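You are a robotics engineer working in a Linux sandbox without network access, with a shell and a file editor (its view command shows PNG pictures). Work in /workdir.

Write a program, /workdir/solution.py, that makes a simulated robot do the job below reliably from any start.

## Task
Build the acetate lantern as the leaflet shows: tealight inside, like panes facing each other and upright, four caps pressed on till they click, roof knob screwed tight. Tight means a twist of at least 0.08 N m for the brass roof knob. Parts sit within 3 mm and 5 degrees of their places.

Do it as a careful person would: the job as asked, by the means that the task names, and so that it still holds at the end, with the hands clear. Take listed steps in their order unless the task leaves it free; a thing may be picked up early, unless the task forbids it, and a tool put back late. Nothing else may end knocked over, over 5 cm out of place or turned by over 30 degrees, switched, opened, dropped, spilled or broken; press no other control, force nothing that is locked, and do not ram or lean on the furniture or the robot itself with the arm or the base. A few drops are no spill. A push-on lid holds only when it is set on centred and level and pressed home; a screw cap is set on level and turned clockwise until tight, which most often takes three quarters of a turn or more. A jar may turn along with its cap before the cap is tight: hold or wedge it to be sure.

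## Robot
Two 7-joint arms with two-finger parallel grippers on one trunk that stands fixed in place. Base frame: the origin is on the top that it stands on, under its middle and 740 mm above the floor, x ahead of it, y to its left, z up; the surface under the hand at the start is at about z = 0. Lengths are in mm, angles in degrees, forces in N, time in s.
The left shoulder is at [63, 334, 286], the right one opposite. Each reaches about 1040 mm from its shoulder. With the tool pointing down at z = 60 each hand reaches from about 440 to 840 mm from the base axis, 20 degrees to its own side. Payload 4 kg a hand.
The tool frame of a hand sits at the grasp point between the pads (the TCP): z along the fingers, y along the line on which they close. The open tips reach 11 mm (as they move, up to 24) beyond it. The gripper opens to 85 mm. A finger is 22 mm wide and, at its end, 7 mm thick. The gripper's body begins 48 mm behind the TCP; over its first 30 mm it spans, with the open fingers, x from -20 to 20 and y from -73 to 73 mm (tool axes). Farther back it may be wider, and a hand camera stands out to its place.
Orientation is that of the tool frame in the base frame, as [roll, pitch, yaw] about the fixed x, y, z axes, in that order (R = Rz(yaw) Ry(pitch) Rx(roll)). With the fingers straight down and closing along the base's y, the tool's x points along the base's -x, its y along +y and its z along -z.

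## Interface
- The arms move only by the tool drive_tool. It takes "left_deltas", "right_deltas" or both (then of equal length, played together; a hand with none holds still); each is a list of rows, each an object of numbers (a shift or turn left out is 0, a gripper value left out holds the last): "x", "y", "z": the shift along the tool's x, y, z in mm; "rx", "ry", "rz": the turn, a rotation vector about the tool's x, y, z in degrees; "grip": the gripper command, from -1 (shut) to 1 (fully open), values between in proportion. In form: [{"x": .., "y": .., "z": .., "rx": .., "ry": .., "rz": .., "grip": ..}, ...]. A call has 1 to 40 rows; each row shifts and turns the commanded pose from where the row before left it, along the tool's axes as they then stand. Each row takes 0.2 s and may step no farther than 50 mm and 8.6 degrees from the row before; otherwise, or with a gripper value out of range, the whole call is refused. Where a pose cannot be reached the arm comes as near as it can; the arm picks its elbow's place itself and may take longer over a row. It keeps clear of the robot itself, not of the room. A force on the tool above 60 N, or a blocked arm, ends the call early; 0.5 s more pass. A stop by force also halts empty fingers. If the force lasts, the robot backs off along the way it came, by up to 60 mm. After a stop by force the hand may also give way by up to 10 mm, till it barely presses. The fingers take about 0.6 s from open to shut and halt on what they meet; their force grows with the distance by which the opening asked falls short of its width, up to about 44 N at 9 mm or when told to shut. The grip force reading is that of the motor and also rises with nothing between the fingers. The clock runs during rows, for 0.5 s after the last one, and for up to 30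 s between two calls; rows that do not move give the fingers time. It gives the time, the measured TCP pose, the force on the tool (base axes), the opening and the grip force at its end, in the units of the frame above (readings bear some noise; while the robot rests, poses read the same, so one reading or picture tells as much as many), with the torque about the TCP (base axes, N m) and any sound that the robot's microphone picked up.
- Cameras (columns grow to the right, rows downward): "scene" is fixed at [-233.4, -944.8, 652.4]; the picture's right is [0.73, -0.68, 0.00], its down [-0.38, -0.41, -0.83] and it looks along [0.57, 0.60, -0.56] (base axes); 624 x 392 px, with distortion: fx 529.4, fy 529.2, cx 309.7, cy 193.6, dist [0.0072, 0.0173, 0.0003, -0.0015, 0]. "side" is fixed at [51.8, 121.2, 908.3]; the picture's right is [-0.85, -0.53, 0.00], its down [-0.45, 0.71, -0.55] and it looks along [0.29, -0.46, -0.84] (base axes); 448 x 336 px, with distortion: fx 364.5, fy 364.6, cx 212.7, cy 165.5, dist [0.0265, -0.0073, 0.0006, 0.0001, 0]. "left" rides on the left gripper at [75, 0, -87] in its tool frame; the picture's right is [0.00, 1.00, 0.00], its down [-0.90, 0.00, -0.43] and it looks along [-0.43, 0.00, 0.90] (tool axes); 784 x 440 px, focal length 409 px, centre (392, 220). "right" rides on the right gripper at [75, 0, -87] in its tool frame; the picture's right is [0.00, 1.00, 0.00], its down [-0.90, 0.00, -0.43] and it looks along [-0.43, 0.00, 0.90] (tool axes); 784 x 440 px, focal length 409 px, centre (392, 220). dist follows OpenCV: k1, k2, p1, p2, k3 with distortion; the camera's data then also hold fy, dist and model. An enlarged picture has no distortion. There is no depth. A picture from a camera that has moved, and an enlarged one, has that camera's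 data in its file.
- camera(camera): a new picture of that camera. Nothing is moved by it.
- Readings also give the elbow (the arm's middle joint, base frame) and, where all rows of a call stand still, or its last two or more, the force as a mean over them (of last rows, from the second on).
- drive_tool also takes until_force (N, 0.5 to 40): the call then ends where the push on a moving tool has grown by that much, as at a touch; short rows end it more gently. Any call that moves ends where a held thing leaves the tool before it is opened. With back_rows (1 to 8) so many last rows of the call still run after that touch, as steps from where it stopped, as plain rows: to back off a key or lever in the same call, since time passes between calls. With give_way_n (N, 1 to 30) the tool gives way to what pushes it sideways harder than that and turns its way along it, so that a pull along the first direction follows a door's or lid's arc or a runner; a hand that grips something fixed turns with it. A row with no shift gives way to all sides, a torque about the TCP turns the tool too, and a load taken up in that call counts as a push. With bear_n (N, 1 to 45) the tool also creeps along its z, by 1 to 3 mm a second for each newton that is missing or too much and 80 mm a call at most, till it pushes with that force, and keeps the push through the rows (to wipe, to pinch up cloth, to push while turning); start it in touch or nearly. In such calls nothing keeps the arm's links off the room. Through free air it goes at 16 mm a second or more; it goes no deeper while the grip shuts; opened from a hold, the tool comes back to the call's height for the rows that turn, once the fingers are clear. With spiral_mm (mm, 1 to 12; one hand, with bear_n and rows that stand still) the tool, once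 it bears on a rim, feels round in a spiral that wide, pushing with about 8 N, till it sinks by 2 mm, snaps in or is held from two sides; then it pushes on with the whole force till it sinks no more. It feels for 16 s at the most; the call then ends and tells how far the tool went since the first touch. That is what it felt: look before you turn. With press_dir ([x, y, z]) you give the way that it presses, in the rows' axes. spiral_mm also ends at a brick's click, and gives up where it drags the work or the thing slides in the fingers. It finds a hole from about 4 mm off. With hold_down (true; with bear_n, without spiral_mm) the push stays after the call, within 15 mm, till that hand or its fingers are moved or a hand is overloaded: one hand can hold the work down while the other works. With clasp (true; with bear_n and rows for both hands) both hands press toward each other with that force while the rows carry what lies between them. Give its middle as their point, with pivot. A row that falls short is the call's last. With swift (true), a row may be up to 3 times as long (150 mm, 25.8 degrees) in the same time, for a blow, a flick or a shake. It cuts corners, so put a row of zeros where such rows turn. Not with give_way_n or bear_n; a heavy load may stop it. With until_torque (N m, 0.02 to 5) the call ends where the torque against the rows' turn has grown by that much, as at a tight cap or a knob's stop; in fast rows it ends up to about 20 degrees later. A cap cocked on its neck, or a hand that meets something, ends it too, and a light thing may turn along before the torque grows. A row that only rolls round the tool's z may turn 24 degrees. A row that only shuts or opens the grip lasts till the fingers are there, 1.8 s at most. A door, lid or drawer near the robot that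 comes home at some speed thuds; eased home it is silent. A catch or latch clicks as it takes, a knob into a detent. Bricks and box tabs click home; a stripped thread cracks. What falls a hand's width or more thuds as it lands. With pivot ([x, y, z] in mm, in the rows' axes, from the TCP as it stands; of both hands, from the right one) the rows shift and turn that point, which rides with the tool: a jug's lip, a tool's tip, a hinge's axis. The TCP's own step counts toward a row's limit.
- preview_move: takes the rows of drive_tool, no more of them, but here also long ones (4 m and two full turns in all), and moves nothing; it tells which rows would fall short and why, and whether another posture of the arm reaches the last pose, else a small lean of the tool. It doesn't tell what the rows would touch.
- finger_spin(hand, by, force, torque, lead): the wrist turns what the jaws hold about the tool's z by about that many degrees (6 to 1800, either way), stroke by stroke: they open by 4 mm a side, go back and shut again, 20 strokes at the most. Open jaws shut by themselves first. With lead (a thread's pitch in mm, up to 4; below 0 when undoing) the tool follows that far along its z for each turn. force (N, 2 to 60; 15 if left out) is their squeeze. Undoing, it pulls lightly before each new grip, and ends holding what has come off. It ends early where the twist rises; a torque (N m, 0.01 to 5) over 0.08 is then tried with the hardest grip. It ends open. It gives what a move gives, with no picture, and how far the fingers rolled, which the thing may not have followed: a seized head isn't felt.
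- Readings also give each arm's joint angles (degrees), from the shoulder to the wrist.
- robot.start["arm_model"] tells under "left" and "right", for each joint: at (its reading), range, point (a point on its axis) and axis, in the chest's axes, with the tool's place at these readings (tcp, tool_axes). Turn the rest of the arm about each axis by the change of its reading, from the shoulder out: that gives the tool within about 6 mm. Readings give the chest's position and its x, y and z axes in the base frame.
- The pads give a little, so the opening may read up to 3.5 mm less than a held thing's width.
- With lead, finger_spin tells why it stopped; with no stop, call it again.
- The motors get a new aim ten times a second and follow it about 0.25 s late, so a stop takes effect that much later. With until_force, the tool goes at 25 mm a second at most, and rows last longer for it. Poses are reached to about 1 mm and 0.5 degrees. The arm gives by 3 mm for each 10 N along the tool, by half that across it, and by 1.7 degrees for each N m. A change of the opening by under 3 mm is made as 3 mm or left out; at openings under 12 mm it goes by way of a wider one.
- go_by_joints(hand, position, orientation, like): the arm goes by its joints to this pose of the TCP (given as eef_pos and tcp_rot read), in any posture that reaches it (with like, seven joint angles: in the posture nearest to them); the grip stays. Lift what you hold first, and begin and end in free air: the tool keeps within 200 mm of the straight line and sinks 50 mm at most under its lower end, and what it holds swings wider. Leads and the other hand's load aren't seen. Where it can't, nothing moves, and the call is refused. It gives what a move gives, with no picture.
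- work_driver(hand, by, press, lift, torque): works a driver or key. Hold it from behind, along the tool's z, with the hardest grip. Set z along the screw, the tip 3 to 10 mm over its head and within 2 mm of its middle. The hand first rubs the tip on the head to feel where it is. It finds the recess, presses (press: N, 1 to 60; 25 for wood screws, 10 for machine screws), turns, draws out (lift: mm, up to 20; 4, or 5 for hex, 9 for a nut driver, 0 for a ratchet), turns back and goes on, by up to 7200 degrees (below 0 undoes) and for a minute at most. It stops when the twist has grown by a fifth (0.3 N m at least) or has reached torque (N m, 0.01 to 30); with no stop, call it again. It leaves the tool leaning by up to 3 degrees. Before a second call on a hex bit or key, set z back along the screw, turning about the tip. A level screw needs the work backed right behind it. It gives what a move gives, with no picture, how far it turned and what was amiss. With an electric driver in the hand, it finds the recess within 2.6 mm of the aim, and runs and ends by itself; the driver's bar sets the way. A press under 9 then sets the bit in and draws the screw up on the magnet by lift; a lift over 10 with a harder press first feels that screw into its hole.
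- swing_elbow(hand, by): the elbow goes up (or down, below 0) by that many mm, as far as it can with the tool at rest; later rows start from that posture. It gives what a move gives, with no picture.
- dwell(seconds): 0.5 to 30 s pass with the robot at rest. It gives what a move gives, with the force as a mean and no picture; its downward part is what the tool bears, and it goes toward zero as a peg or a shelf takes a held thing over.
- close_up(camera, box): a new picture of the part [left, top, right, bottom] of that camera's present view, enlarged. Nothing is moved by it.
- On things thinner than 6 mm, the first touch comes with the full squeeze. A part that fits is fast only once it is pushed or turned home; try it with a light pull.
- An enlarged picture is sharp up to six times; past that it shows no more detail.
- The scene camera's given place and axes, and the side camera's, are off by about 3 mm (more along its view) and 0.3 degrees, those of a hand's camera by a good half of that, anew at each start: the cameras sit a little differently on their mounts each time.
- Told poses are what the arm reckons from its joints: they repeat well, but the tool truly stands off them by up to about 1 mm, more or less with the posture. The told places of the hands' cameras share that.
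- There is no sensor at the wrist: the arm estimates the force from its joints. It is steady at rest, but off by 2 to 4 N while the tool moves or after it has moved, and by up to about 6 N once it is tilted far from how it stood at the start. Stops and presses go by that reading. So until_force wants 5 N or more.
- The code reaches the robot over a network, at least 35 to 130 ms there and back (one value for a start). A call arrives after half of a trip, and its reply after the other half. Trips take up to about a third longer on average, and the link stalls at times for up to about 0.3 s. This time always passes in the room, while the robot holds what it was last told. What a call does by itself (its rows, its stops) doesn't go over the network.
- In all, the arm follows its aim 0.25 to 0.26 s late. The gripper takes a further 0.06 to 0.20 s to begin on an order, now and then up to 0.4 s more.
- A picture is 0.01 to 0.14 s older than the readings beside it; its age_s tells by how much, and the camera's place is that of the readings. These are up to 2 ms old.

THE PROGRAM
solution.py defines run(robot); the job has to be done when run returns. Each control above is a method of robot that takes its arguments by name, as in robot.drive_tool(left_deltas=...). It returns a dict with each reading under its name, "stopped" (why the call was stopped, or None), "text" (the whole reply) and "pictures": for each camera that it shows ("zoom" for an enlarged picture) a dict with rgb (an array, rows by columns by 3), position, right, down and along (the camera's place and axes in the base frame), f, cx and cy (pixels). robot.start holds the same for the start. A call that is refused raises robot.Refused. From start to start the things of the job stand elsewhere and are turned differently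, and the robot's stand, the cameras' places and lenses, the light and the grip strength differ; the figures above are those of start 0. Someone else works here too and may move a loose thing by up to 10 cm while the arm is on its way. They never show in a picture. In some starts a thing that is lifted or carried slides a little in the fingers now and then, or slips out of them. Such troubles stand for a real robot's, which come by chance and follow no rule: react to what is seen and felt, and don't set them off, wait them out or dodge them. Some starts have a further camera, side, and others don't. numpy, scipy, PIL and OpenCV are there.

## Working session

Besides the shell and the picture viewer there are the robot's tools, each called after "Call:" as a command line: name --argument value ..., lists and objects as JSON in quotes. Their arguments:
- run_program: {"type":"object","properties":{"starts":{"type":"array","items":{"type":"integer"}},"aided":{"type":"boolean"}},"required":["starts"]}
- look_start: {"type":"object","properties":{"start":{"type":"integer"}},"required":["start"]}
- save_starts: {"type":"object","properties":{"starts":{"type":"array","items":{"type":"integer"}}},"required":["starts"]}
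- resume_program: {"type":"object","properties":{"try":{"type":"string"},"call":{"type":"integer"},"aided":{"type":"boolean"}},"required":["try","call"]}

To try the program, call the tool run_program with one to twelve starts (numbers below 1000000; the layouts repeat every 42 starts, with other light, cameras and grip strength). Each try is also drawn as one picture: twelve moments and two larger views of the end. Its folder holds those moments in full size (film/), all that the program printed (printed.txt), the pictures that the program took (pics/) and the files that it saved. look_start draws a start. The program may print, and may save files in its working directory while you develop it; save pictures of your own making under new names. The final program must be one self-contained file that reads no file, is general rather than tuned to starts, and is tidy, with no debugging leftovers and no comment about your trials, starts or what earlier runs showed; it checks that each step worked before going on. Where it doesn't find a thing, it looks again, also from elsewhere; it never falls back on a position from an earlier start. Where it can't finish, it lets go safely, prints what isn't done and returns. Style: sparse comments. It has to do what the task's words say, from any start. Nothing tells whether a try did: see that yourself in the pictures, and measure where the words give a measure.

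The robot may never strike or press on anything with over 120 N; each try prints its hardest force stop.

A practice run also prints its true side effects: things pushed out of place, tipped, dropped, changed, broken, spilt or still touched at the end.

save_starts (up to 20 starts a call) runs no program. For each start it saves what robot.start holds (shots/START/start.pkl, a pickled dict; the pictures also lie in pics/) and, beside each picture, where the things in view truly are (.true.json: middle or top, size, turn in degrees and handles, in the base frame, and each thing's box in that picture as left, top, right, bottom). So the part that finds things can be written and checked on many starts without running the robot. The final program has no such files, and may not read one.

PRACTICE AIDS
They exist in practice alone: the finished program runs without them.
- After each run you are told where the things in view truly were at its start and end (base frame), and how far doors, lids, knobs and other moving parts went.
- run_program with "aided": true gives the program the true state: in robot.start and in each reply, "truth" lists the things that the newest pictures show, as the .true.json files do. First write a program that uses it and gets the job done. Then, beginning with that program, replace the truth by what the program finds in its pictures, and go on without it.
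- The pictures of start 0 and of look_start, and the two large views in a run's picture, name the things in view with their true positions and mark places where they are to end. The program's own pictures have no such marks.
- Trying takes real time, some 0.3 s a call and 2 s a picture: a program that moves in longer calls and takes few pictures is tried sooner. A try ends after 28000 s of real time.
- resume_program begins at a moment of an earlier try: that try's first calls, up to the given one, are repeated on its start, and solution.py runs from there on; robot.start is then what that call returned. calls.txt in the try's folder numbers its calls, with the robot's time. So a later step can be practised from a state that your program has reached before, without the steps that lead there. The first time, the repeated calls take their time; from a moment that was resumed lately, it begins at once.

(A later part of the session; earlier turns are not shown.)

```bash
cd /workdir; cat dev/g_job.py
```

```text
# ---------------------------------------------------------------- the job

# depth: how far a part goes down from where it would touch its guides' rims; play: how high it may read when home
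Seat = collections.namedtuple("Seat", "name shape pose depth play guides")
POST_SPREAD = 0.2       # posts go this far outward in their sockets, which leaves the panes more room
RETRIES = [(0, 0), (0, 0), (0.8, 0), (-0.8, 0), (0, 0.7), (0, -0.7), (1.5, 0), (-1.5, 0), (0.8, 0.8), (-0.8, -0.8),
           (0.8, -0.8), (-0.8, 0.8)]
SIDESTEPS = (0, 40, -40, 85, -85, 130, -130)
PATIENCE = 16
SURE = 0.78             # a find of less merit has to hold its own against all ways in which the part may lie
TABLE, SAG = -0.5, 1.2      # where the arms reckon the table to be, and how far a part sinks as it is gripped
KNOB_TORQUE, KNOB_PITCH = 0.12, 1.0
POSTS = [f"post {n + 1}" for n in range(4)]
STEPS = [
    [Seat("tealight", TEALIGHT, upright(0, 0, DECK), 7.5, 4.5, ["base"])],
    [Seat(POSTS[n], POST, upright(*CORNERS[n, :2], DECK - SOCKET), SOCKET, 6, ["base"]) for n in range(4)],
    *[[Seat(f"pane {n + 1}", PANES[colour], upright(0, 0, DECK, 90 * n) @ upright(0, PITCH), EAVES - DECK, 30,
            [POSTS[n], POSTS[(n + 1) % 4]]) for n in sides] for colour, sides in (("green", (0, 2)), ("red", (1, 3)))],
    [Seat("top frame", FRAME, upright(0, 0, EAVES), 19, 5, POSTS)],
    [Seat(f"cap {n + 1}", CAP, upright(*CORNERS[n, :2], EAVES + 11), 7.6, 4.6, [POSTS[n]]) for n in range(4)],
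    [Seat("roof", ROOF, upright(0, 0, EAVES + 3), 7, 4, ["top frame"])],
    [Seat("knob", KNOB, upright(0, 0, EAVES + 53), 11, 13, ["roof"])],
]


def crown(thing, depth=21):
    """The corners of a thing's upper part."""
    corners = thing.shape.corners
    return carry(thing.pose, corners[corners[:, 2] > thing.shape.height - depth])


def around(points, margin):
    return np.vstack([points + margin * np.array(way) for way in ((1, 0, 0), (-1, 0, 0), (0, 1, 0), (0, -1, 0))])


class Fitting:
    """Brings an arm's load into its seat and makes it fast."""

    def __init__(self, job, arm, seat, target):
        self.job, self.arm, self.seat, self.part = job, arm, seat, arm.load
        self.guides = [job.built[name] for name in seat.guides]
        self.likeness = inverse(job.goal(seat)) @ target
        # a picture tells a small part's height poorly
        self.doubt_z = min(0.7, norm(np.ptp(self.part.shape.corners, axis=0)) / 140)

    @property
    def goal(self):
        return self.job.goal(self.seat) @ self.likeness

    @property
    def height(self):
        return self.part.place[2] - self.goal[2, 3]

    def off(self): return ps(inverse(self.goal) @ self.part.pose) #dbg

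    def tool(self, height, aside=(0, 0)):
        return self.goal @ upright(*aside, height) @ inverse(self.arm.held)

    def lower(self, height, aside=(0, 0), force=6, step=1.3):
        """Goes down to a height; tells whether the part touched on the way."""
        touched = self.height > height - 4 and self.arm.feel(self.tool(height, aside), force, step)
        log("lower", height, touched, self.off(), self.arm.force) #dbg
        return touched

    def approach(self):
        job, arm, depth = self.job, self.arm, self.seat.depth
        job.travel(arm, job.vantage(arm, at_height(self.goal, job.top()) @ inverse(arm.held), self.guides, arm.width))
        job.find_guides(arm, self.guides)
        above = at_height(self.tool(0), arm.aim[2, 3])
        arm.follow(between(arm.aim, above) + between(above, self.tool(min(self.height, depth + 35))))
        if self.lower(depth + 9, step=3):
            self.back_off()

    def sight(self):
        """Measures the part in the fingers and its guides in one picture."""
        job, rim = self.job, carry(self.goal, UP * self.seat.depth)[None]
        view = self.arm.look(np.vstack([around(self.part.corners, 4), around(rim, 32)]))
        job.find_load(self.arm, view, self.doubt_z)
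        before = self.guides[0].pose.copy() #dbg
        doubt = 0.1 if self.part.shape is FRAME else 0.8
        share = fit(self.guides, [view], (doubt, doubt, 0, 0, 0, doubt / 8), None, job.things())
        debug("near", view, self.guides, job.things(), share, ps(inverse(before) @ self.guides[0].pose)) #dbg
        log("sight", self.off()) #dbg

    def descend(self, aside):
        """Goes down until the part touches."""
        depth = self.seat.depth
        if self.lower(depth + 3, aside, step=3):
            return
        self.arm.settle(0.45)
        if self.lower(depth - 5, aside):
            return
        if self.part.shape is FRAME:
            # lower down the pins have shoulders, which leave less room than their tips
            self.arm.settle(0.6)
            if self.lower(7, aside):
                return
        if self.height < 9 or not self.lower(4, force=9, step=5):
            outward = carry(inverse(self.goal), self.job.built["base"].place)[:2] * -POST_SPREAD / PITCH
            self.lower(-6, outward * (self.part.shape is POST))

    def is_home(self):
        """Tells whether the part went in; the frame may have tipped in the fingers instead."""
        if self.height > self.seat.play:
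            return False
        if self.part.shape is FRAME:
            self.arm.ease()
            self.sight()
            return self.part.corners[:, 2].max() - self.goal[2, 3] - FRAME.height < 6.5
        return True

    def back_off(self):
        """Lifts the part off what it touched; a touch on the rim tells how low it hangs in the fingers."""
        arm, depth = self.arm, self.seat.depth
        if self.height > depth - 3:
            arm.held, self.doubt_z = arm.held @ upright(0, 0, depth - self.height), 0.06
            self.part.pose = arm.pose @ arm.held
        arm.move(raised(arm.aim, 7 + (max(0, depth - self.height) if depth < 20 else 0)), step=4)

    def screw(self):
        """Turns the knob until the twist rises, and once more to see that it turns no farther."""
        arm = self.arm
        for _ in range(7):
            reply = arm.read(arm.robot.finger_spin(hand=arm.name, by=1800, force=20, torque=KNOB_TORQUE, lead=KNOB_PITCH))
            arm.aim = arm.pose
            log("spin", ps(arm.pose), reply["stopped"], reply["fingers rolled"], reply["strokes"], "t", reply["t"]) #dbg
            if "rose to the torque" in (reply["stopped"] or "") and reply["fingers rolled"] < 30:
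                return True
        return False

    def run(self):
        job, arm, part = self.job, self.arm, self.part
        job.last_tried = arm, self.seat
        job.shunned.append((arm.name, self.tool(0)))
        self.approach()
        arm.clicked = False
        for aside in RETRIES:
            self.sight()
            self.descend(aside)
            if self.is_home():
                break
            self.back_off()
        else:
            raise Trouble(f"the {part.shape.name} does not go in")
        if part.shape is CAP and not arm.clicked:
            arm.feel(raised(arm.aim, -22), 20, 2)
            log("press", arm.clicked, self.off(), arm.force) #dbg
        tight = part.shape is KNOB and self.screw()
        arm.ease()
        job.let_go(arm)
        job.shunned.pop()
        if tight or part.shape is CAP and arm.clicked:
            job.built[self.seat.name] = Thing(part.shape, job.goal(self.seat))
        elif part.shape is KNOB or not job.confirm(arm, self.seat):
            raise Trouble(f"the {part.shape.name} is not fast in its place")


class Job:
    def __init__(self, robot):
        self.robot = robot
        self.arms = [Arm(robot, name) for name in ("left", "right")]
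        self.fixed = [Thing(ARM_BASE, upright(*arm.shoulder[:2])) for arm in self.arms] + [Thing(POLE, np.eye(4))]
        self.bounds = [Thing(UPPER_ARM, upright(*arm.shoulder[:2])) for arm in self.arms] + [Thing(WALLS, np.eye(4))]
        self.leaflets, self.clutter = [], None
        self.loose, self.built = [], {}
        self.spurned, self.shunned = [], []     # finds that were not borne out, and tool poses that failed
        self.last_tried = None

    def things(self, *but):
        return [thing for thing in self.loose + list(self.built.values()) if thing not in but]

    def barriers(self):
        return self.fixed + self.bounds + self.leaflets

    def top(self):
        return headroom(self.things())

    def planner(self, bold=False):
        return Planner(self.arms, self.barriers() + self.things(), self.clutter, self.shunned, bold)

    def open_seats(self):
        return [seats for step in STEPS if (seats := [seat for seat in step if seat.name not in self.built])]

    # ------------------------------------------------------------ moving about

    def comfort(self, arm, poses):
        """Above 0 if the arm reaches these poses with the hand clear of the robot and the room."""
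        hands = [Thing(hand(round(arm.width)), pose) for pose in poses]
        return min(*map(arm.slack, poses), *(clearance(body, self.barriers()) - 5 for body in hands))

    def travel(self, arm, pose, opening=None):
        for other in self.arms:
            if other is not arm:
                self.park(other)
        self.swing(arm, pose, opening)

    def aloft(self, arm, tool):
        """The pose, raised until the hand and its load pass over everything that stands about."""
        points = carry(tool, hand(2).corners)
        if arm.load:
            points = np.vstack([points, carry(tool @ arm.held, arm.load.shape.corners)])
        return raised(tool, max(0.0, self.top() - points[:, 2].min()))

    def swing(self, arm, pose, opening=None):
        """Goes up, round the shoulder and down to pose."""
        start, end = self.aloft(arm, arm.aim), self.aloft(arm, pose)
        way = arm.arc(start, end)
        if self.comfort(arm, way) < min(0, self.comfort(arm, [start, end])) - 2:
            first, second = self.aloft(arm, arm.eased(start)), self.aloft(arm, arm.eased(end))
            way = max(way, arm.arc(start, first) + arm.arc(first, second) + arm.arc(second, end),
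                      key=lambda poses: self.comfort(arm, poses))
            log("detour", len(way), self.comfort(arm, way)) #dbg
        rise = (between(arm.aim, start) + [start]) * bool(start[2, 3] > arm.aim[2, 3] + 1)
        fall = ([end] + between(end, pose)) * bool(end[2, 3] > pose[2, 3] + 1)
        arm.follow(rise + way + fall, None if arm.load else opening)
        arm.straighten()

    def park(self, arm):
        if not arm.parked:
            self.swing(arm, arm.rest, 85)

    def unfold(self):
        for arm in self.arms:
            arm.drive(between(arm.aim, at_height(arm.aim, 380)))
        for arm in self.arms[::-1]:
            arm.jump(arm.rest if arm.outward < 0 else arm.lookout(-60))

    def withdraw(self):
        """Takes the hands up from wherever they were stopped."""
        for arm in self.arms:
            arm.read(self.robot.dwell(seconds=0.5))
            arm.aim = arm.pose
            if not arm.parked:
                if not arm.load:
                    arm.grip(min(85, max(arm.width + 8, arm.opening)))
                below = arm.aim[2, 3] - arm.load.corners[:, 2].min() if arm.load else 25
                height = max(arm.aim[2, 3] + 20, self.top() + below + 10)
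                if arm.drive(between(arm.aim, at_height(arm.aim, height), 15)):
                    arm.drive(arm.arc(arm.aim, at_height(arm.eased(arm.aim), height + 40)))

    # ------------------------------------------------------------ looking over the table

    def survey(self):
        """Looks over the table until the lantern and all parts that it still lacks are found."""
        views = []
        for headings in ((-60, -20, 20, 60), (40, 0, -40, -85)):
            for arm in self.arms:
                fresh = []
                for heading in headings:
                    self.travel(arm, arm.lookout(heading), 85)
                    fresh.append(arm.look())
                if arm.grey is None:
                    arm.grey = grey_of(fresh)
                for view in fresh:
                    view.grey = arm.grey
                views += fresh
            dump_survey(views, self) #dbg
            if self.take_stock(Chart(views), len(views) > 8):
                break
        if "base" not in self.built:
            raise Trouble("the lantern's base is not to be seen")

    def take_stock(self, chart, thorough):
        """Finds the lantern and the loose parts; tells whether all are there."""
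        wanted = collections.Counter(seat.shape for seats in self.open_seats() for seat in seats)
        wanted.subtract(arm.load.shape for arm in self.arms if arm.load)
        chart.cover(self.fixed)
        self.find_base(chart)
        racks = chart.search(collections.Counter([PANE_RACK]), [PANE_RACK])
        racks += chart.search(collections.Counter([POST_RACK]), [POST_RACK])
        self.loose = racks + [part for rack in racks for part in chart.racked(wanted, rack, self.spurned)]
        self.loose += chart.search(wanted, [FRAME, ROOF, POST], self.spurned, SURE)
        self.loose += chart.search(wanted, [TEALIGHT, CAP, KNOB], self.spurned, SURE)
        for shape in list(+wanted) * thorough:
            self.loose += chart.strays(wanted, shape, self.spurned)
        chart.cover([])
        self.clutter, self.leaflets = chart.clutter(), chart.leaflets()
        log("STOCK missing", [(s.name, n) for s, n in wanted.items() if n > 0], [(t.shape.name, ps(t.pose).round()) for t in self.loose if t.fallen]) #dbg
        return "base" in self.built and not +wanted

    def find_base(self, chart):
        if not self.built:
            for base in chart.search(collections.Counter([BASE]), [BASE]):
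                self.built["base"] = base
            return
        lantern = list(self.built.values())
        known = [thing.pose for thing in lantern]
        best = None
        for move in [np.eye(4)] + self.base_moves(chart):
            for thing, pose in zip(lantern, known):
                thing.pose = move @ pose
            share = fit(lantern, chart.views, (6, 6, 0, 0, 0, 4), {0: 8, 1: 8, 5: 5}, chart.known)
            log("   lantern", ps(lantern[0].pose), share) #dbg
            if best is None or share > best[0] + 0.03:
                best = share, [thing.pose for thing in lantern]
        for thing, pose in zip(lantern, best[1]):
            thing.pose = pose
        chart.cover(lantern)

    def base_moves(self, chart):
        """Moves that would bring the lantern to where its base or top frame shows."""
        part = self.built.get("top frame", self.built["base"])
        was = levelled(part.pose)
        return [pose @ inverse(was) for thing in chart.candidates(part.shape, upright(0, 0, was[2, 3]), 3)
                for pose in likenesses(part.shape, thing.pose)
                if apart(pose, was) < 160 and abs(wrap(yaw_of(pose) - yaw_of(was))) < 70]

    # ------------------------------------------------------------ looking closely

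    def look_twice(self, arm, points):
< truncated lines 313-382 >
                        for drop in np.arange(3, min(25, shape.height - shape.hold.tips), 3)]
        if shape is FRAME:
            guesses += [(rigid(turn=(rx, ry, 0)), np.maximum(doubt, (0, 0, 1, 1.5, 1.5, 0)))
                        for rx in (-6, -3, 0, 3, 6) for ry in (-3, 0, 3)]
        trials = []
        for change, doubt in guesses:
            load.pose = seen @ grip @ change @ inverse(grip)
            share = fit([load], [view], doubt, {0: 2 * doubt[0], 1: 1, 2: 2 * bool(doubt[2] > 1)}, self.things(),
                        load.pose @ grip, nearby=1)
            moved = abs(seen[2, 3] - load.place[2]) > 4 or shape is FRAME
            trials.append((share - bool(trials) * (0.06 if moved else 1), load.pose))
            if trials[0][0] > 0.9:
                break
        share, load.pose = max(trials, key=lambda trial: trial[0])
        debug("load", view, [load], self.things(), share, ps(inverse(seen) @ load.pose), np.array([t[0] for t in trials]), "t", arm.reply["t"]) #dbg
        arm.held = inverse(view.tool) @ load.pose
        view.nearby[1].pose = load.pose

    def inspect(self, arm, seat):
        """Looks from two sides for a part in the seat."""
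        part = Thing(seat.shape, self.goal(seat))
        views = self.look_twice(arm, around(np.vstack([part.corners, *(crown(self.built[name]) for name in seat.guides)]), 8))
        self.find_lantern(views, [part])
        trials = []
        for height in (0, 5, 10):
            part.pose = raised(self.goal(seat), height)
            share = fit([part], views, (1.5, 1.5, 1.5, 0.05, 0.05, 2 * bool(part.shape.symmetry)), {0: 2, 1: 2, 2: 2}, self.things())
            trials.append((share - 0.05 * bool(height), part.pose))
        share, part.pose = max(trials, key=lambda trial: trial[0])
        off = (inverse(self.goal(seat)) @ part.pose)[:3, 3]
        colour = agreement(part, views, self.things())
        debug("check", views, [part], self.things(), share, colour, off, np.array([t[0] for t in trials])) #dbg
        if share > 0.6 and share + colour > 1.2 and norm(off) < 4.2:
            return Thing(seat.shape, at_height(part.pose, self.goal(seat)[2, 3]))
        return None

    def press(self, arm, seat):
        """Presses a cap that stands on its pin with the shut fingers; tells whether it clicked."""
        top = carry(self.goal(seat), UP * CAP.height)
        thumbs = [tool_pose(top, yaw_of(arm.aim), lean) @ rigid((0, 0, -finger_tip(0))) for lean in LEANS]
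        thumb = max(thumbs, key=lambda tool: min(3, self.comfort(arm, [tool, raised(tool, 40)])))
        arm.clicked = False
        self.travel(arm, raised(thumb, 12), 0)
        for force in (18, 25, 33):
            if not arm.clicked:
                arm.correct(raised(thumb, 12))
                arm.feel(raised(thumb, -20), force, 2)
                log("thumb", force, arm.clicked, ps(inverse(thumb) @ arm.pose), arm.force) #dbg
                arm.move(raised(thumb, 12))
        arm.move(raised(thumb, 70), 85)
        return arm.clicked

    def confirm(self, arm, seat):
        """Counts a part as built if it is seen in the seat; a cap is pressed home first."""
        part = self.inspect(arm, seat)
        if part and part.shape is CAP and not self.press(arm, seat):
            part = self.inspect(arm, seat)
        if part:
            self.built[seat.name] = part
        return bool(part)

    def vantage(self, arm, hover, things, opening):
        """A pose near hover from which the camera sees these things past the fingers, their load and the rest."""
        sights, others = [crown(thing) for thing in things], self.fixed + self.things(arm.load, *things)
        best = None
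        for tip, ahead, aside, up in itertools.product((0, 25, 50), (0, 35, 70, 120), SIDESTEPS, (0, 45)):
            effort = norm(np.array([ahead, aside, up])) / 250 + tip / 60
            if best and best[0] > 1.5 - effort:
                continue
            tool = shifted(hover, carry(upright(0, 0, 0, yaw_of(hover)), (ahead, aside, up))) @ rigid(turn=(0, tip, 0))
            tool = self.aloft(arm, tool)
            view = View(BLANK, tool, arm.mount, opening, load=arm.load and Thing(arm.load.shape, tool @ arm.held))
            seen = [min(0.75, (view.clear(points, view.nearby, 3) & view.clear(points, others, -1)).mean())
                    for points in sights]
            merit = min(seen) + np.mean(seen) - effort
            if (best is None or merit > best[0]) and self.comfort(arm, [tool]) >= 0:
                best = merit, tool
        return best[1] if best else hover

    def goal(self, seat):
        """Where a part is to end, going by the parts that guide it."""
        nominal = levelled(self.built["base"].pose) @ seat.pose
        if seat.guides == ["base"]:
            return nominal
        places = np.array([carry(self.built[name].pose, (0, 0, self.built[name].shape.height - 15))
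                           for name in seat.guides])
        if len(places) == 1:
            yaw = wrap(yaw_of(self.built[seat.guides[0]].pose) - yaw_of(nominal), 90)
        else:
            spokes = carry(inverse(nominal), places) - carry(inverse(nominal), places.mean(0))
            yaw = np.mean(wrap(np.degrees(np.arctan2(spokes[:, 1], spokes[:, 0])), 45))
        return upright(*places.mean(0)[:2], nominal[2, 3], yaw_of(nominal) + yaw)

    # ------------------------------------------------------------ handling parts

    def seize(self, plan):
        """Grips a part; tells False, without touching it, if it lies otherwise than planned."""
        arm, part, hold, (_, stand, way) = plan.arm, plan.part, plan.hold, plan.source
        part.pose, tool = stand, stand @ plan.grasp
        self.shunned.append((arm.name, tool))
        above = way * max(60, self.top() + 20 - tool[2, 3])
        self.travel(arm, self.vantage(arm, shifted(tool, above), [part], hold.opening), hold.opening)
        points = around(part.corners, 14 + 10 * part.fallen)
        twice = part.fallen or part.shape in PANES.values()
        self.find_part(part, self.look_twice(arm, points) if twice else [arm.look(points)])
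        if part.pose[:3, 2] @ stand[:3, 2] < 0.97:
            self.shunned.pop()
            return False
        stand = part.pose if part.fallen else levelled(part.pose, stand[2, 3])
        tool = stand @ plan.grasp
        arm.move(shifted(tool, above))
        poised = shifted(tool, way * (np.ptp(part.corners[:, 2]) - hold.tips + 12))
        blocked = arm.feel(poised, 9)
        if not blocked:
            arm.correct(poised)
        if blocked or arm.feel(tool, 9):
            log("blocked", blocked, ps(inverse(tool) @ arm.pose), arm.force, arm.reply["stopped"]) #dbg
            raise Trouble(f"the fingers met something on their way down to the {part.shape.name}")
        arm.held = inverse(arm.pose) @ raised(stand, 0 if part.fallen else -SAG)
        arm.held[1, 3] = plan.grasp[1, 3]
        width = arm.grip(0)
        log("grip", width, "err", ps(inverse(tool) @ arm.pose), arm.force, "t", arm.reply["t"]) #dbg
        if not least_width(part.shape) < width < hold.width + 2:
            raise Trouble(f"the fingers missed the {part.shape.name}")
        self.shunned.pop()
        arm.load, arm.origin, arm.setbacks = part, (arm.aim, way), 0
        return True

    def lift(self, arm, way):
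        self.loose.remove(arm.load)
        arm.move(shifted(arm.aim, way * 22), step=8)
        if way is not UP:
            arm.move(shifted(arm.aim, way * max(0, self.top() - arm.load.place[2])))

    def make_room(self):
        """Slides the empty base a little if, where it stands, some part could not be fitted."""
        base, planner = self.built["base"], self.planner()
        place = planner.better_place(base, [step for step in STEPS if step[0].shape is not KNOB])
        plan = place is not None and planner.carries([base], [place]).get((0, 0))
        if plan:
            log("== slide base", ps(base.pose), ps(place), plan.arm.name, round(lean_of(plan.grasp))) #dbg
            move = place @ inverse(base.pose)
            self.seize(plan)
            blocked = plan.arm.feel(move @ plan.arm.aim, 12)
            self.let_go(plan.arm)
            base.pose = levelled(base.pose, TABLE)
            if blocked:
                raise Trouble("the base does not slide")
            self.survey()

    def let_go(self, arm):
        part, arm.load = arm.load, None
        arm.grip(max(part.shape.hold.opening, arm.width + 12))
        arm.move(raised(arm.aim, max(70, headroom(self.things() + [part]) + 20 - arm.aim[2, 3])))
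        return part

    def set_down(self, arm, pose):
        """Stands the load on the table."""
        self.travel(arm, raised(pose, self.top()) @ inverse(arm.held))
        self.find_load(arm, arm.look(around(arm.load.corners, 25)), 0.7)
        if not arm.feel(raised(pose, 10) @ inverse(arm.held), 6):
            arm.feel(raised(pose, -5) @ inverse(arm.held), 6, 1.3)
        arm.ease()
        part = self.let_go(arm)
        if part.shape is not POST or not part.fallen:
            part.pose = at_height(footing(part), 0)
        self.loose.append(part)

    def put_back(self, arm):
        """Returns the load to where it was taken."""
        tool, way = arm.origin
        self.travel(arm, shifted(tool, way * self.top()))
        if not arm.feel(shifted(tool, way * 25), 6):
            arm.correct(shifted(tool, way * 25))
            arm.feel(raised(tool, -3), 6, 1.3)
        arm.ease()
        self.loose.append(self.let_go(arm))

    # ------------------------------------------------------------ the whole job

    def choose(self, seats):
        """The next part to take for these seats, and how."""
        shape, goals = seats[0].shape, [self.goal(seat) for seat in seats]
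        parts = [thing for thing in self.loose if thing.shape is shape]
        if not parts:
            raise Trouble(f"no {shape.name} is to be seen")
        planners, standing = (self.planner(), self.planner(bold=True)), [part for part in parts if not part.fallen]
        for planner, part in itertools.product(planners, parts):
            if part.fallen and (plan := planner.righting(part, planner.stages(shape, goals))):
                return plan
        for planner in planners * bool(standing):
            if plan := planner.pairing(standing, goals) or planner.staging(standing, goals):
                return plan
        raise Trouble(f"the {shape.name} is out of reach")

    def deliver(self, arm, seats):
        """Brings the load to the first seat that it can reach, or else to a spot where it can be gripped better."""
        part, planner, grasp = arm.load, self.planner(bold=True), inverse(arm.held)
        goals = [self.goal(seat) for seat in seats]
        for seat, goal in zip(seats, goals):
            if tilt_of(grasp) < (5 if part.shape is KNOB else 65):
                if target := planner.stance(arm, part, likenesses(part.shape, goal), grasp):
                    return Fitting(self, arm, seat, target.pose).run()
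        spots = planner.stages(part.shape, goals)
        target, tilt = planner.release(arm, part, arm.held, arm.width + 12, spots)
        if target is None:
            raise Trouble(f"there is no place for the {part.shape.name}")
        log("stage", ps(target.pose), tilt) #dbg
        self.shunned += [(arm.name, target.pose @ grasp)] * bool(tilt)
        return self.set_down(arm, target.pose)

    def advance(self, seats):
        dump_state(self) #dbg
        arm = next((arm for arm in self.arms if arm.load), None)
        if arm is None:
            plan = self.choose(seats)
            arm = plan.arm
            log("==", seats[plan.goal or 0].name if plan.goal is not None else seats[0].shape.name, arm.name, round(lean_of(plan.grasp)), round(plan.cost, 1), plan.source.way, "t", arm.reply["t"]) #dbg
            if plan.goal is not None:
                seats = [seats[plan.goal]]
            if plan.part.shape is FRAME:
                self.look_over(arm, seats[0])
            if not self.seize(plan):
                return
            self.lift(arm, plan.source.way)
        self.deliver(arm, seats)

    def look_over(self, arm, seat):
        """Brings the empty hand to where it sees the seat, and measures the seat's guides."""
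        guides = [self.built[name] for name in seat.guides]
        offset = self.goal(seat)[:2, 3] - arm.shoulder[:2]
        hover = tool_pose((*self.goal(seat)[:2, 3], self.top() + 45), np.degrees(np.arctan2(offset[1], offset[0])))
        self.travel(arm, self.vantage(arm, hover, guides, 85), 85)
        self.find_guides(arm, guides)

    def look_back(self):
        """A part that was lost on the way into its seat may have dropped in."""
        (arm, seat), self.last_tried = self.last_tried or (None, None), None
        if seat and seat.name not in self.built and seat.shape is not KNOB and not arm.load:
            self.look_over(arm, seat)
            self.confirm(arm, seat)

    def recover(self):
        """Frees the hands after a trouble; a load that has failed twice is put back, to be gripped anew."""
        self.withdraw()
        for arm in self.arms:
            arm.setbacks += 1
            if arm.load and arm.setbacks > 1:
                self.put_back(arm)
        self.look_back()

    def work(self):
        self.survey()
        if len(self.built) == 1 and not any(arm.load for arm in self.arms):
            self.make_room()
        for _ in range(60):
            if self.open_seats():
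                self.advance(self.open_seats()[0])

    def finish(self):
        """Leaves both hands empty and clear, and tells how far the job got."""
        steps = [self.withdraw] * bool(self.open_seats())
        steps += [functools.partial(self.put_back, arm) for arm in self.arms if arm.load]
        for step in steps + [functools.partial(self.park, arm) for arm in self.arms]:
            with contextlib.suppress(Trouble, self.robot.Refused):
                step()
        undone = [seat.name for seats in self.open_seats() for seat in seats]
        log("END", undone) #dbg
        print(f"Not done: {', '.join(undone)}." if undone else "The lantern is built.")

    def build(self):
        troubles = collections.Counter()
        for attempt in range(PATIENCE):
            try:
                if attempt:
                    self.recover()
                else:
                    self.unfold()
                self.work()
                break
            except (Trouble, self.robot.Refused) as trouble:
                log("TROUBLE", trouble) #dbg
                dump_state(self) #dbg
                print(f"Trouble: {trouble}.")
                troubles[Collision if isinstance(trouble, Collision) else (str(trouble), len(self.built))] += 1
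                if troubles[Collision] > 1 or max(troubles.values()) > 4:
                    break
        self.finish()


def run(robot):
    if resumed(robot) or scripted(robot): return #dbg
    Job(robot).build()
```

```bash
cd /workdir; sed -n 310,386p dev/g_job.py; cat dev/z_debug.py
```

```text
    # ------------------------------------------------------------ looking closely

    def look_twice(self, arm, points):
        """Pictures from beside the hand's place, where a pane does not show edge on, and from the place itself."""
        place = arm.aim
        arm.move(max((shifted(place, side * place[:3, 1]) for side in (80, -80, 50, -50)),
                     key=lambda pose: min(2, self.comfort(arm, [pose]))))
        beside = arm.look(points)
        arm.move(place)
        return [beside, arm.look(points)]

    def find_part(self, part, views):
        """Measures a loose part, which may lean in its rack or lie otherwise than was thought."""
        shape, others = part.shape, self.things(part)

        def trial(pose, turn, tilt=0.0):
            part.pose = pose
            if shape is POST and part.fallen:
                share = fit_toppled(part, views, 6, others)
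            else:
                share = fit([part], views, (4, 4, 0.5, tilt, 0, max(turn, 3 * bool(shape.symmetry))),
                            {0: 7, 1: 7, 5: turn} if turn else {0: 7, 1: 7}, others, raised(footing(part), 7))
            colour = agreement(part, views, others)
            return share + 0.3 * colour - 0.05 * part.fallen, share, colour, part.pose

        before, stand = part.pose, footing(part)
        if shape in PANES.values():
            trials = [trial(before @ rigid((0, 0, 7), (tilt, 0, 0)) @ upright(0, 0, -7), 0, 0.7) for tilt in (-2, -1, 0, 1, 2)]
        else:
            trials = [trial(before, 12 * part.fallen)]
        if shape.falls and (part.fallen or trials[0][1] < 0.85):
            turns = range(0, 360, 24) if shape is not POST else [0] * part.fallen
            trials += [trial(stand @ upright(0, 0, 0, yaw) @ shape.lying(tilt), 12) for tilt in shape.falls for yaw in turns]
            trials += [trial(stand, 0)]
        _, share, colour, part.pose = max(trials, key=lambda entry: entry[0])
        debug("take", views, [part], others, share, colour, ps(inverse(before) @ part.pose), np.sort([t[0] for t in trials])[::-1][:5]) #dbg
        if share < 0.65 or colour < 0.2:
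            self.spurned.append(Thing(shape, before))
            raise Trouble(f"the {shape.name} is not where it was")

    def find_lantern(self, views, others=()):
        group = list(self.built.values())
        before = group[0].pose.copy() #dbg
        lift = TABLE - group[0].place[2]
        for thing in group:
            thing.pose = raised(thing.pose, lift)
        share = fit(group, views, (4, 4, 0.3, 0, 0, 2), {0: 5, 1: 5}, [*self.things(), *others])
        debug("lantern", views, group, [*self.things(), *others], share, ps(inverse(before) @ group[0].pose)) #dbg
        if share < 0.5:
            raise Trouble("the lantern is not where it was")

    def find_guides(self, arm, guides):
        """Measures the lantern, and in it each of the parts that will guide the next."""
        view = arm.look(around(np.vstack([crown(guide) for guide in guides]), 25))
        self.find_lantern([view])
        for guide in guides:
            if guide.shape is not BASE:
                before = guide.pose.copy() #dbg
                share = fit([guide], [view], (0.6, 0.6, 0, 0.2, 0.2, 1), None, self.things(), raised(guide.pose, guide.shape.height - 15))
                debug("guide", view, [guide], self.things(), share, ps(inverse(before) @ guide.pose)) #dbg
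        if len(guides) == 4: log("pins", carry(inverse(self.goal(STEPS[4][0])), [carry(g.pose, UP * 125) for g in guides])[:, :2] - CORNERS[:, :2]) #dbg

    def find_load(self, arm, view, doubt_z):
        """Measures how the load sits in the fingers; it may have slid down, and the frame may have tipped."""
        load, shape, seen = arm.load, arm.load.shape, view.tool @ arm.held
        side = np.sign(inverse(arm.held)[1, 3])
        grip = rigid((0, side * shape.hold.offset, min(shape.hold.tips + 10, shape.height / 2 + shape.hold.tips)))
        doubt = np.array([1, 0.3, doubt_z, 0.1, 0.3, 0.2 * bool(shape.symmetry)])
        guesses = [(np.eye(4), doubt)]
        if shape in PANES.values():
            doubt[0] = 0.3
        else:
            guesses += [(upright(0, 0, -drop), np.maximum(doubt, (0, 0, 1.5, 0, 0, 0)))
                        for drop in np.arange(3, min(25, shape.height - shape.hold.tips), 3)]
        if shape is FRAME:
            guesses += [(rigid(turn=(rx, ry, 0)), np.maximum(doubt, (0, 0, 1, 1.5, 1.5, 0)))
                        for rx in (-6, -3, 0, 3, 6) for ry in (-3, 0, 3)]


import pickle, time, os, glob, warnings #dbg
warnings.filterwarnings("ignore", message="Gimbal") #dbg
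np.set_printoptions(precision=2, suppress=True, linewidth=170) #dbg
def ps(T): return np.r_[T[:3,3],Rotation.from_matrix(T[:3,:3]).as_euler('xyz',degrees=True)] #dbg
_n=[0]; _f=open('log.txt','w') #dbg
def log(*a): #dbg
    s=' '.join(('%.2f'%x if isinstance(x,float) else '['+' '.join('%.2f'%v for v in x.ravel())+']' if isinstance(x,np.ndarray) else str(x)) for x in a) #dbg
    _f.write(s+'\n'); _f.flush() #dbg
def debug(tag,views,things,others,*info): #dbg
    views=views if isinstance(views,list) else [views] #dbg
    for k,view in enumerate(views): #dbg
        _n[0]+=1 #dbg
        pickle.dump(dict(tag=tag,png=cv2.imencode('.png',view.rgb)[1],f=view.f,c=view.centre+.5,tool=view.tool,mount=inverse(view.tool)@view.camera,opening=view.opening,grey=view.grey,things=[(t.shape.name,t.pose) for t in things],others=[(t.shape.name,t.pose) for t in others if t not in things]),open('d%03d.pkl'%_n[0],'wb')) #dbg
    log(' ',_n[0],tag,things[0].shape.name if things else '',*info) #dbg
_s=[0] #dbg
def dump_survey(views,job): #dbg
    _s[0]+=1 #dbg
    pickle.dump(dict(views=[(cv2.imencode('.png',v.rgb)[1],v.f,v.centre+.5,v.tool,inverse(v.tool)@v.camera,v.opening,v.grey,[(t.shape.name,t.pose) for t in v.nearby[1:]]) for v in views],built={k:(t.shape.name,t.pose) for k,t in job.built.items()},loads=[a.load.shape.name for a in job.arms if a.load]),open('s%02d.pkl'%_s[0],'wb')) #dbg
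def _shapes(): return {s.name:s for s in [v for v in globals().values() if isinstance(v,Shape)]+list(PANES.values())} #dbg
def _enc(t): return (t.shape.name,t.pose,np.ptp(t.shape.corners[:,1])) #dbg
def _dec(e): return leaflet(e[1][1,3]-e[2]/2,e[1][1,3]+e[2]/2) if e[0]=='leaflet' else Thing(_shapes()[e[0]],e[1]) #dbg
def dump_state(job): #dbg
    t=max(a.reply['t'] for a in job.arms) #dbg
    arms=[{**{k:v for k,v in a.__dict__.items() if k not in('robot','load','reply')},'load':a.load and _enc(a.load),'reply':{k:v for k,v in a.reply.items() if k!='pictures'}} for a in job.arms] #dbg
    d={k:v for k,v in job.__dict__.items() if k not in('robot','arms','fixed','bounds','leaflets','loose','spurned','built','last_tried')}; d['last_tried']=job.last_tried and (job.arms.index(job.last_tried[0]),job.last_tried[1].name) #dbg
    pickle.dump(dict(arms=arms,plain=d,lists={k:[_enc(x) for x in getattr(job,k)] for k in('fixed','bounds','leaflets','loose','spurned')},built={k:_enc(v) for k,v in job.built.items()}),open('j%07.1f.pkl'%t,'wb')) #dbg
    log('state',t) #dbg
def load_state(f,robot): #dbg
    d=pickle.load(open(f,'rb')); job=Job.__new__(Job); job.robot=robot; job.__dict__.update(d['plain']); job.arms=[] #dbg
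    for k,v in d['lists'].items(): setattr(job,k,[_dec(e) for e in v]) #dbg
    job.built={k:_dec(e) for k,e in d['built'].items()} #dbg
    for e in d['arms']: #dbg
        a=Arm.__new__(Arm); a.__dict__.update({k:v for k,v in e.items() if k!='parked'}); a.robot=robot; a.load=e['load'] and _dec(e['load']); job.arms.append(a) #dbg
    lt=job.__dict__.get('last_tried'); job.last_tried=lt and (job.arms[lt[0]],next(s for st in STEPS for s in st if s.name==lt[1])) #dbg
    return job #dbg
def resumed(robot): #dbg
    if robot.start['t']<1: return False #dbg
    cfg=open('/workdir/resume.txt').read() #dbg
    folder,code=cfg.split('\n',1) #dbg
    f=min(glob.glob('/workdir/runs/%s/j*.pkl'%folder),key=lambda f:abs(float(os.path.basename(f)[1:-4])-robot.start['t'])) #dbg
    log('resume',f,robot.start['t']) #dbg
    exec(code,dict(globals(),job=load_state(f,robot),robot=robot)) #dbg
    return True #dbg
_drive=Arm.drive; _inject=dict(at=None,when=None) #dbg
def _dropping(self,poses,opening=None,**options): #dbg
    if self.load and _inject['at'] is None and _inject['when']: #dbg
        d=_inject['when'](self); _inject['at']=self.reply['t']+d if d is not None else np.inf #dbg
    if not self.load: _inject['at']=None #dbg
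    if self.load and _inject['at'] is not None and self.reply['t']+0.2*len(poses)>_inject['at']: #dbg
        k=int(np.clip((_inject['at']-self.reply['t'])/0.2,0,len(poses)-1)); part=self.load #dbg
        rows=self.rows(poses[:min(k+2,40)]); rows[min(k,len(rows)-1)]['grip']=float((self.width+9)/42.5-1) #dbg
        self.read(self.robot.drive_tool(**{self.name+'_deltas':rows},**options)); self.aim=self.pose #dbg
        log('INJECT',part.shape.name,part.place,'t',self.reply['t']); self.load=None; _inject['at']=None #dbg
        self.read(self.robot.dwell(seconds=1)); self.opening=0 #dbg
        raise Trouble(f"the {part.shape.name} slipped out of the {self.name} hand") #dbg
    return _drive(self,poses,opening,**options) #dbg
Arm.drive=_dropping #dbg
def scripted(robot): #dbg
    if not os.path.exists('/workdir/script.txt'): return False #dbg
    exec(open('/workdir/script.txt').read(),dict(globals(),robot=robot,rng=np.random.default_rng(int(abs(robot.start['left_eef_pos'][0]*robot.start['right_eef_pos'][2]*100))))) #dbg
    return True #dbg
```

```bash
cd /workdir; cat dev/a_geom.py dev/b_shapes.py
```

```text
"""Builds the acetate lantern: tealight, posts, panes, top frame, caps, roof and knob.

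Lengths are in mm and angles in degrees; poses are 4 x 4 matrices in the base frame.
"""
import collections
import contextlib
import functools
import itertools
import re

import cv2
import numpy as np
from scipy.optimize import linear_sum_assignment
from scipy.spatial.transform import Rotation

UP = np.array([0.0, 0.0, 1.0])


class Trouble(Exception):
    """A step went wrong; it may be tried again."""


class Collision(Trouble):
    """A hand ran into something where the way seemed free."""


# ---------------------------------------------------------------- geometry

def rigid(shift=(0, 0, 0), turn=(0, 0, 0)):
    pose = np.eye(4)
    pose[:3, :3] = Rotation.from_rotvec(turn, degrees=True).as_matrix()
    pose[:3, 3] = shift
    return pose


def upright(x, y, z=0.0, yaw=0.0):
    return rigid((x, y, z), (0, 0, yaw))


def tool_pose(point, yaw, lean=0.0):
    """Fingers down, the camera towards yaw; a positive lean lowers the camera's side."""
    return upright(*point, yaw) @ rigid(turn=(0, lean, 0)) @ rigid(turn=(180, 0, 0))


def levelled(pose, z=None):
    return upright(*pose[:2, 3], pose[2, 3] if z is None else z, yaw_of(pose))


def raised(pose, by):
    return shifted(pose, UP * by)


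def at_height(pose, z):
    return raised(pose, z - pose[2, 3])


def shifted(pose, by):
    return rigid(by) @ pose


def inverse(pose):
    return np.linalg.inv(pose)


def carry(pose, points):
    return np.asarray(points, float) @ pose[:3, :3].T + pose[:3, 3]


def turn_of(pose):
    return Rotation.from_matrix(pose[:3, :3]).as_rotvec(degrees=True)


def yaw_of(pose):
    return np.degrees(np.arctan2(pose[1, 0], pose[0, 0]))


def lean_of(pose):
    return -np.degrees(np.arcsin(pose[2, 0]))


def tilt_of(pose):
    return np.degrees(np.arccos(min(1.0, abs(pose[2, 2]))))


def wrap(angle, period=360.0):
    return (angle + period / 2) % period - period / 2


def norm(vector):
    return np.linalg.norm(vector, axis=-1)


def apart(a, b):
    """Level distance between two poses."""
    return norm(a[:2, 3] - b[:2, 3])


def blend(a, b, share):
    return shifted(a @ rigid(turn=turn_of(inverse(a) @ b) * share), (b - a)[:3, 3] * share)


def between(a, b, step=45.0, turn=8.0):
    """Evenly spaced poses that lead from a to b."""
    count = max(1, int(np.ceil(max(norm((b - a)[:3, 3]) / step, norm(turn_of(inverse(a) @ b)) / turn))))
    return [blend(a, b, i / count) for i in range(1, count + 1)]


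# ---------------------------------------------------------------- shapes

class Solid:
    """A convex body, given as a stack of polygons."""

    def __init__(self, rings):
        rings = np.array(rings, float)
        levels, sides = rings.shape[:2]
        ahead = np.roll(rings, -1, axis=1)
        walls = np.cross(ahead[:-1] - rings[:-1], rings[1:] - rings[:-1]).reshape(-1, 3)
        self.normals = np.vstack([walls / norm(walls)[:, None], -UP, UP])
        self.offsets = (self.normals * np.vstack([rings[:-1].reshape(-1, 3), rings[0, 0], rings[-1, 0]])).sum(1)
        wall = np.arange(len(walls)).reshape(levels - 1, sides)
        below = np.vstack([np.full(sides, len(walls)), wall])
        above = np.vstack([wall, np.full(sides, len(walls) + 1)])
        self.edges = np.vstack([np.stack([rings, ahead], 2).reshape(-1, 2, 3),
                                np.stack([rings[:-1], rings[1:]], 2).reshape(-1, 2, 3)])
        self.faces = np.c_[np.r_[below.ravel(), wall.ravel()], np.r_[above.ravel(), np.roll(wall, 1, 1).ravel()]]
        self.sharp = (self.normals[self.faces[:, 0]] * self.normals[self.faces[:, 1]]).sum(1) < 0.5
        self.corners = rings.reshape(-1, 3)

    def outline(self, eye):
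        facing = (self.normals @ eye > self.offsets)[self.faces]
        return self.edges[(facing[:, 0] != facing[:, 1]) | (self.sharp & facing[:, 0])]

    def distance(self, points):
        return (points @ self.normals.T - self.offsets).max(-1)

    def hides(self, points, eye, margin):
        near = points @ self.normals.T - self.offsets - margin
        far = self.normals @ eye - self.offsets - margin
        cut = near / np.where(near == far, 1e-9, near - far)
        enter = np.where(near > 0, np.where(far > 0, 2.0, cut), 0.0).max(1)
        leave = np.where((near <= 0) & (far > 0), cut, 1.0).min(1)
        return enter < leave

    def skin(self, spacing):
        """Points along the edges."""
        points = np.vstack([np.linspace(a, b, int(norm(b - a) / spacing) + 2) for a, b in self.edges])
        return points[np.unique(np.round(points * 2 / spacing), axis=0, return_index=True)[1]]


def rectangle(xs, ys, z):
    (x0, x1), (y0, y1) = sorted(xs), sorted(ys)
    return [(x0, y0, z), (x1, y0, z), (x1, y1, z), (x0, y1, z)]


def square(half, z, x=0.0, y=0.0):
    return rectangle((x - half, x + half), (y - half, y + half), z)


def circle(radius, z, x=0.0, y=0.0, sides=24):
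    angles = np.linspace(0, 2 * np.pi, sides, endpoint=False)
    return np.c_[x + radius * np.cos(angles), y + radius * np.sin(angles), np.full(sides, z)]


def box(xs, ys, zs):
    return Solid([rectangle(xs, ys, z) for z in sorted(zs)])


def prism(*profile):
    return Solid([square(half, z) for half, z in profile])


def turned(*profile, sides=24):
    return Solid([circle(radius, z, sides=sides) for radius, z in profile])


def loop(polygon):
    polygon = np.array(polygon, float)
    return np.stack([polygon, np.roll(polygon, -1, 0)], 1)


def quarters(points):
    return [carry(upright(0, 0, 0, yaw), points) for yaw in (0, 90, 180, 270)]


class Shape:
    """Solids that fill a part, with the edges by which a camera knows it."""

    def __init__(self, name, solids, marks=(), drawn=None, painted=None, colour=None, symmetry=None, hold=None,
                 falls=()):
        self.name, self.solids, self.colour, self.symmetry, self.hold = name, solids, colour, symmetry, hold
        self.drawn = solids if drawn is None else drawn
        self.falls = falls          # the tilts at which it can lie
        self.marks = np.vstack([np.zeros((0, 2, 3)), *marks])
        self.corners = np.vstack([solid.corners for solid in solids])
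        self.skin = np.vstack([solid.skin(8.0) for solid in solids])
        self.height = self.corners[:, 2].max()
        self.radius = norm(self.corners[:, :2]).max()
        samples = np.random.default_rng(0).uniform(self.corners.min(0), self.corners.max(0), (500, 3))
        self.core = samples[np.min([solid.distance(samples) for solid in painted or solids], axis=0) < 0][:200]

    def lying(self, tilt):
        """The pose in which it lies at that tilt on z = 0, with its waist over the origin."""
        pose = rigid(turn=(0, tilt, 0)) @ upright(0, 0, -self.hold.waist)
        return raised(pose, -carry(pose, self.corners)[:, 2].min())

    def outline(self, eye):
        return np.vstack([self.marks] + [solid.outline(eye) for solid in self.drawn])


# how a part is gripped: its width there, the opening for the way down, the height of the finger tips,
# the height at which it is gripped when it has fallen over, and how far the grip is from its axis
Hold = collections.namedtuple("Hold", "width opening tips waist offset", defaults=[0.0, 0.0])


class Thing:
    def __init__(self, shape, pose):
        self.shape, self.pose = shape, pose

    @property
    def place(self):
        return self.pose[:3, 3]

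    @property
    def middle(self):
        return carry(self.pose, UP * self.shape.height / 2)

    @property
    def corners(self):
        return carry(self.pose, self.shape.corners)

    @property
    def fallen(self):
        return bool(self.pose[2, 2] < 0.9)

    def distance(self, points):
        local = carry(inverse(self.pose), points)
        return np.min([solid.distance(local) for solid in self.shape.solids], axis=0)

    def hides(self, points, eye, margin):
        back = inverse(self.pose)
        local, eye = carry(back, points), carry(back, eye)
        return np.any([solid.hides(local, eye, margin) for solid in self.shape.solids], axis=0)


PITCH = 48.0            # posts and panes stand this far from the lantern's middle
DECK = 25.0             # top of the base
SOCKET = 12.0           # depth of a post's socket
POST_LENGTH = 114.0     # without its pin
EAVES = DECK - SOCKET + POST_LENGTH
CORNERS = np.array(quarters((PITCH, PITCH, 0)))

BASE = Shape("base", [prism((67.8, 5), (67.8, DECK)), turned((22.3, DECK), (22.3, 32.3))],
             [loop(circle(19.8, 32.3))] + [loop(square(9.7, DECK, x, y)) for x, y, _ in CORNERS],
             colour="brown", symmetry=90, hold=Hold(44.6, 58, 26.5))
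TEALIGHT = Shape("tealight", [turned((18, 0), (19, 1), (19, 18.8), (18, 20)),
                              turned((3.2, 20), (4.6, 24.5), (3.2, 31), (0.7, 36), sides=12)],
                 colour="white", hold=Hold(38, 52, 9.5, 10), falls=(90, 140))
POST = Shape("post", [prism((8.95, 0), (8.95, POST_LENGTH)), turned((3.92, POST_LENGTH), (3.92, 125), sides=16),
                      turned((2.6, 125), (2.6, 131.5), (1.6, 133), sides=16)],
             quarters([((8.95, y, SOCKET), (8.95, y, POST_LENGTH)) for y in (-1.55, 1.55)]
                      + [((8.95, y, POST_LENGTH), (5, y, POST_LENGTH)) for y in (-1.55, 1.55)]),
             colour="brown", symmetry=90, hold=Hold(18, 32, 78, 85), falls=(90,))
PANE_BARS = [((-42.25, 42.25), zs) for zs in ((0, 11), (90, 101))] + [((31.3 * s, 42.25 * s), (0, 101)) for s in (-1, 1)]
PANES = {colour: Shape(colour + " pane", [box((-42.25, 42.25), (-0.95, 0.95), (0, 101))],
                       [loop([(x, y, z) for x, z in ((-31.3, 11), (31.3, 11), (31.3, 90), (-31.3, 90))])
                        for y in (-0.95, 0.95)],
                       painted=[box(xs, (-0.95, 0.95), zs) for xs, zs in PANE_BARS],
                       colour=colour, symmetry=180, hold=Hold(2, 20, 68)) for colour in ("green", "red")}
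FRAME = Shape("top frame", [box((-64, 64), (33, 64), (0, 10)), box((-64, 64), (-64, -33), (0, 10)),
                            box((33, 64), (-64, 64), (0, 10)), box((-64, -33), (-64, 64), (0, 10))],
              [loop(square(33, z)) for z in (0, 10)] + [loop(circle(5, 10, x, y, 12)) for x, y, _ in CORNERS],
              drawn=[prism((64, 0), (64, 10))], colour="brown", symmetry=90, hold=Hold(31, 45, 1.5, offset=48.5))
CAP = Shape("cap", [turned((8.5, 0.3), (8.5, 10), (7.7, 13), (5.3, 15.6), (2, 17))],
            [loop(circle(4, 0.3, sides=12))], colour="gold", hold=Hold(17, 29, 2, 7), falls=(90, 125, 160))
ROOF = Shape("roof", [prism((37, 7), (37, 10), (11, 34)), prism((32, 0), (32, 7)), prism((9.7, 34), (9.7, 49.8)),
                      turned((3, 49.8), (3, 59.8), (2.2, 60.6), sides=12)],
             quarters([((37, 37, 10), (11, 11, 34)), ((37, -37, 10), (37, 37, 10))]),
             colour="copper", symmetry=90, hold=Hold(20, 33, 36, 8.5), falls=(124,))
KNOB = Shape("knob", [turned((12.8, 0.3), (12.8, 16.3), (6.5, 20)),
                      turned((6.5, 20), (7.3, 24), (6.3, 26), (2, 30), sides=16)],
             [loop(circle(3.3, 0.3, sides=12))], colour="gold", hold=Hold(25.2, 39, 3, 9), falls=(90, 125))
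POST_RACK = Shape("post rack", [box((-91.6, 91.6), (-21.8, 21.8), (0, 21.7))], colour="pine", symmetry=180)
PANE_RACK = Shape("pane rack", [box((-89.8, 89.8), (-50.9, 50.9), (0, 20))], colour="pine", symmetry=180)
TOPS = {BASE: DECK, FRAME: 10.0, POST_RACK: 21.7, PANE_RACK: 20.0}
# what a rack holds, its slots, and the least merit of a find in one
RACKS = {POST_RACK: ([POST], [upright(x, 0, 6) for x in (-69, -23, 23, 69)], 0.6),
         PANE_RACK: (list(PANES.values()), [upright(x, 0, 5, 90) for x in (-72, -24, 24, 72)], 0.38)}
ARM_BASE = Shape("arm base", [turned((58, 0), (58, 340), sides=12)])
UPPER_ARM = Shape("upper arm", [turned((73, 240), (73, 720), sides=12)])     # with the room that the arms keep apart
POLE = Shape("pole", [Solid([circle(24, z, 26 - 0.26 * z, sides=8) for z in (100, 700)]),
                      box((-130, 76), (-27, 27), (85, 106)), turned((51, 0), (51, 42), (42, 58), sides=12),
                      turned((28, 58), (28, 85), sides=8)])
WALLS = Shape("walls", [box((735, 900), (-900, 900), (0, 900)), box((-100, 900), (735, 900), (0, 900))])


def leaflet(y0, y1):
    half = (y1 - y0) / 2
    return Thing(Shape("leaflet", [Solid([rectangle((x, 120), (-half, half), z) for x, z in ((-60, 0), (72, 280))])]),
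                 upright(600, y0 + half))


# the hand camera in the tool frame: columns are the picture's right, its down and the view
MOUNT = rigid((75.0, 0.0, -86.75)) @ rigid(turn=(0, 0, 90)) @ rigid(turn=(-25.5, 0, 0))
FOCAL, PICTURE = 409.2, np.array([784.0, 440.0])
PAD_EDGES = np.array([((9.07, 43.3, 11), (9.07, 49, 11)), ((7, 42.6, 11.57), (-7, 42.6, 11.57)),
                      ((-10.84, 42.6, 6), (-10.84, 42.6, -24)), ((11, 44.1, 8), (11, 44.1, -25)),
                      ((11, 49.2, 8), (11, 49.2, -25)), ((11, 45, -25.8), (11, 49, -25.8))])
OPEN_PADS = Shape("pads", [box((-1, 1), (-1, 1), (-90, -88))], [PAD_EDGES, PAD_EDGES * [1, -1, 1]], drawn=[])


def finger_tip(opening):
    """How far the finger tips reach beyond the TCP."""
    return np.sqrt(57.15 ** 2 - (opening / 2 - 5.4) ** 2) - 32.9


@functools.lru_cache(maxsize=None)
def fingers(opening):
    half, tip = opening / 2, finger_tip(opening)
    solids = []
    for side in (-1, 1):
        def span(inner, outer):
            return side * inner, side * outer
        solids += [box((-11, 11), span(half, half + 7), (tip - 38, tip)),
                   box((-9, 9), span(half + 7, half + 13), (tip - 38, tip - 6)),
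                   Solid([rectangle((-20, 20), span(4, max(67, half + 31)), -72),
                          rectangle((-19, 19), span(half, half + 33), tip - 45)]),
                   box((-18, 18), span(half, half + 16), (tip - 45, tip - 37))]
    return Shape("fingers", solids)


@functools.lru_cache(maxsize=None)
def hand(opening):
    return Shape("hand", fingers(opening).solids + [
        box((-20, 20), (-67, 67), (-88, -66)), box((-20, 20), (-20, 20), (-66, -48)),
        turned((39, -142), (39, -88), sides=8), turned((48, -340), (48, -142), sides=8),
        box((-58, -30), (-16, 16), (-122, -85)), box((68, 104), (-16, 16), (-116, -78)),
        box((40, 83), (-49, 49), (-176, -134))])
```

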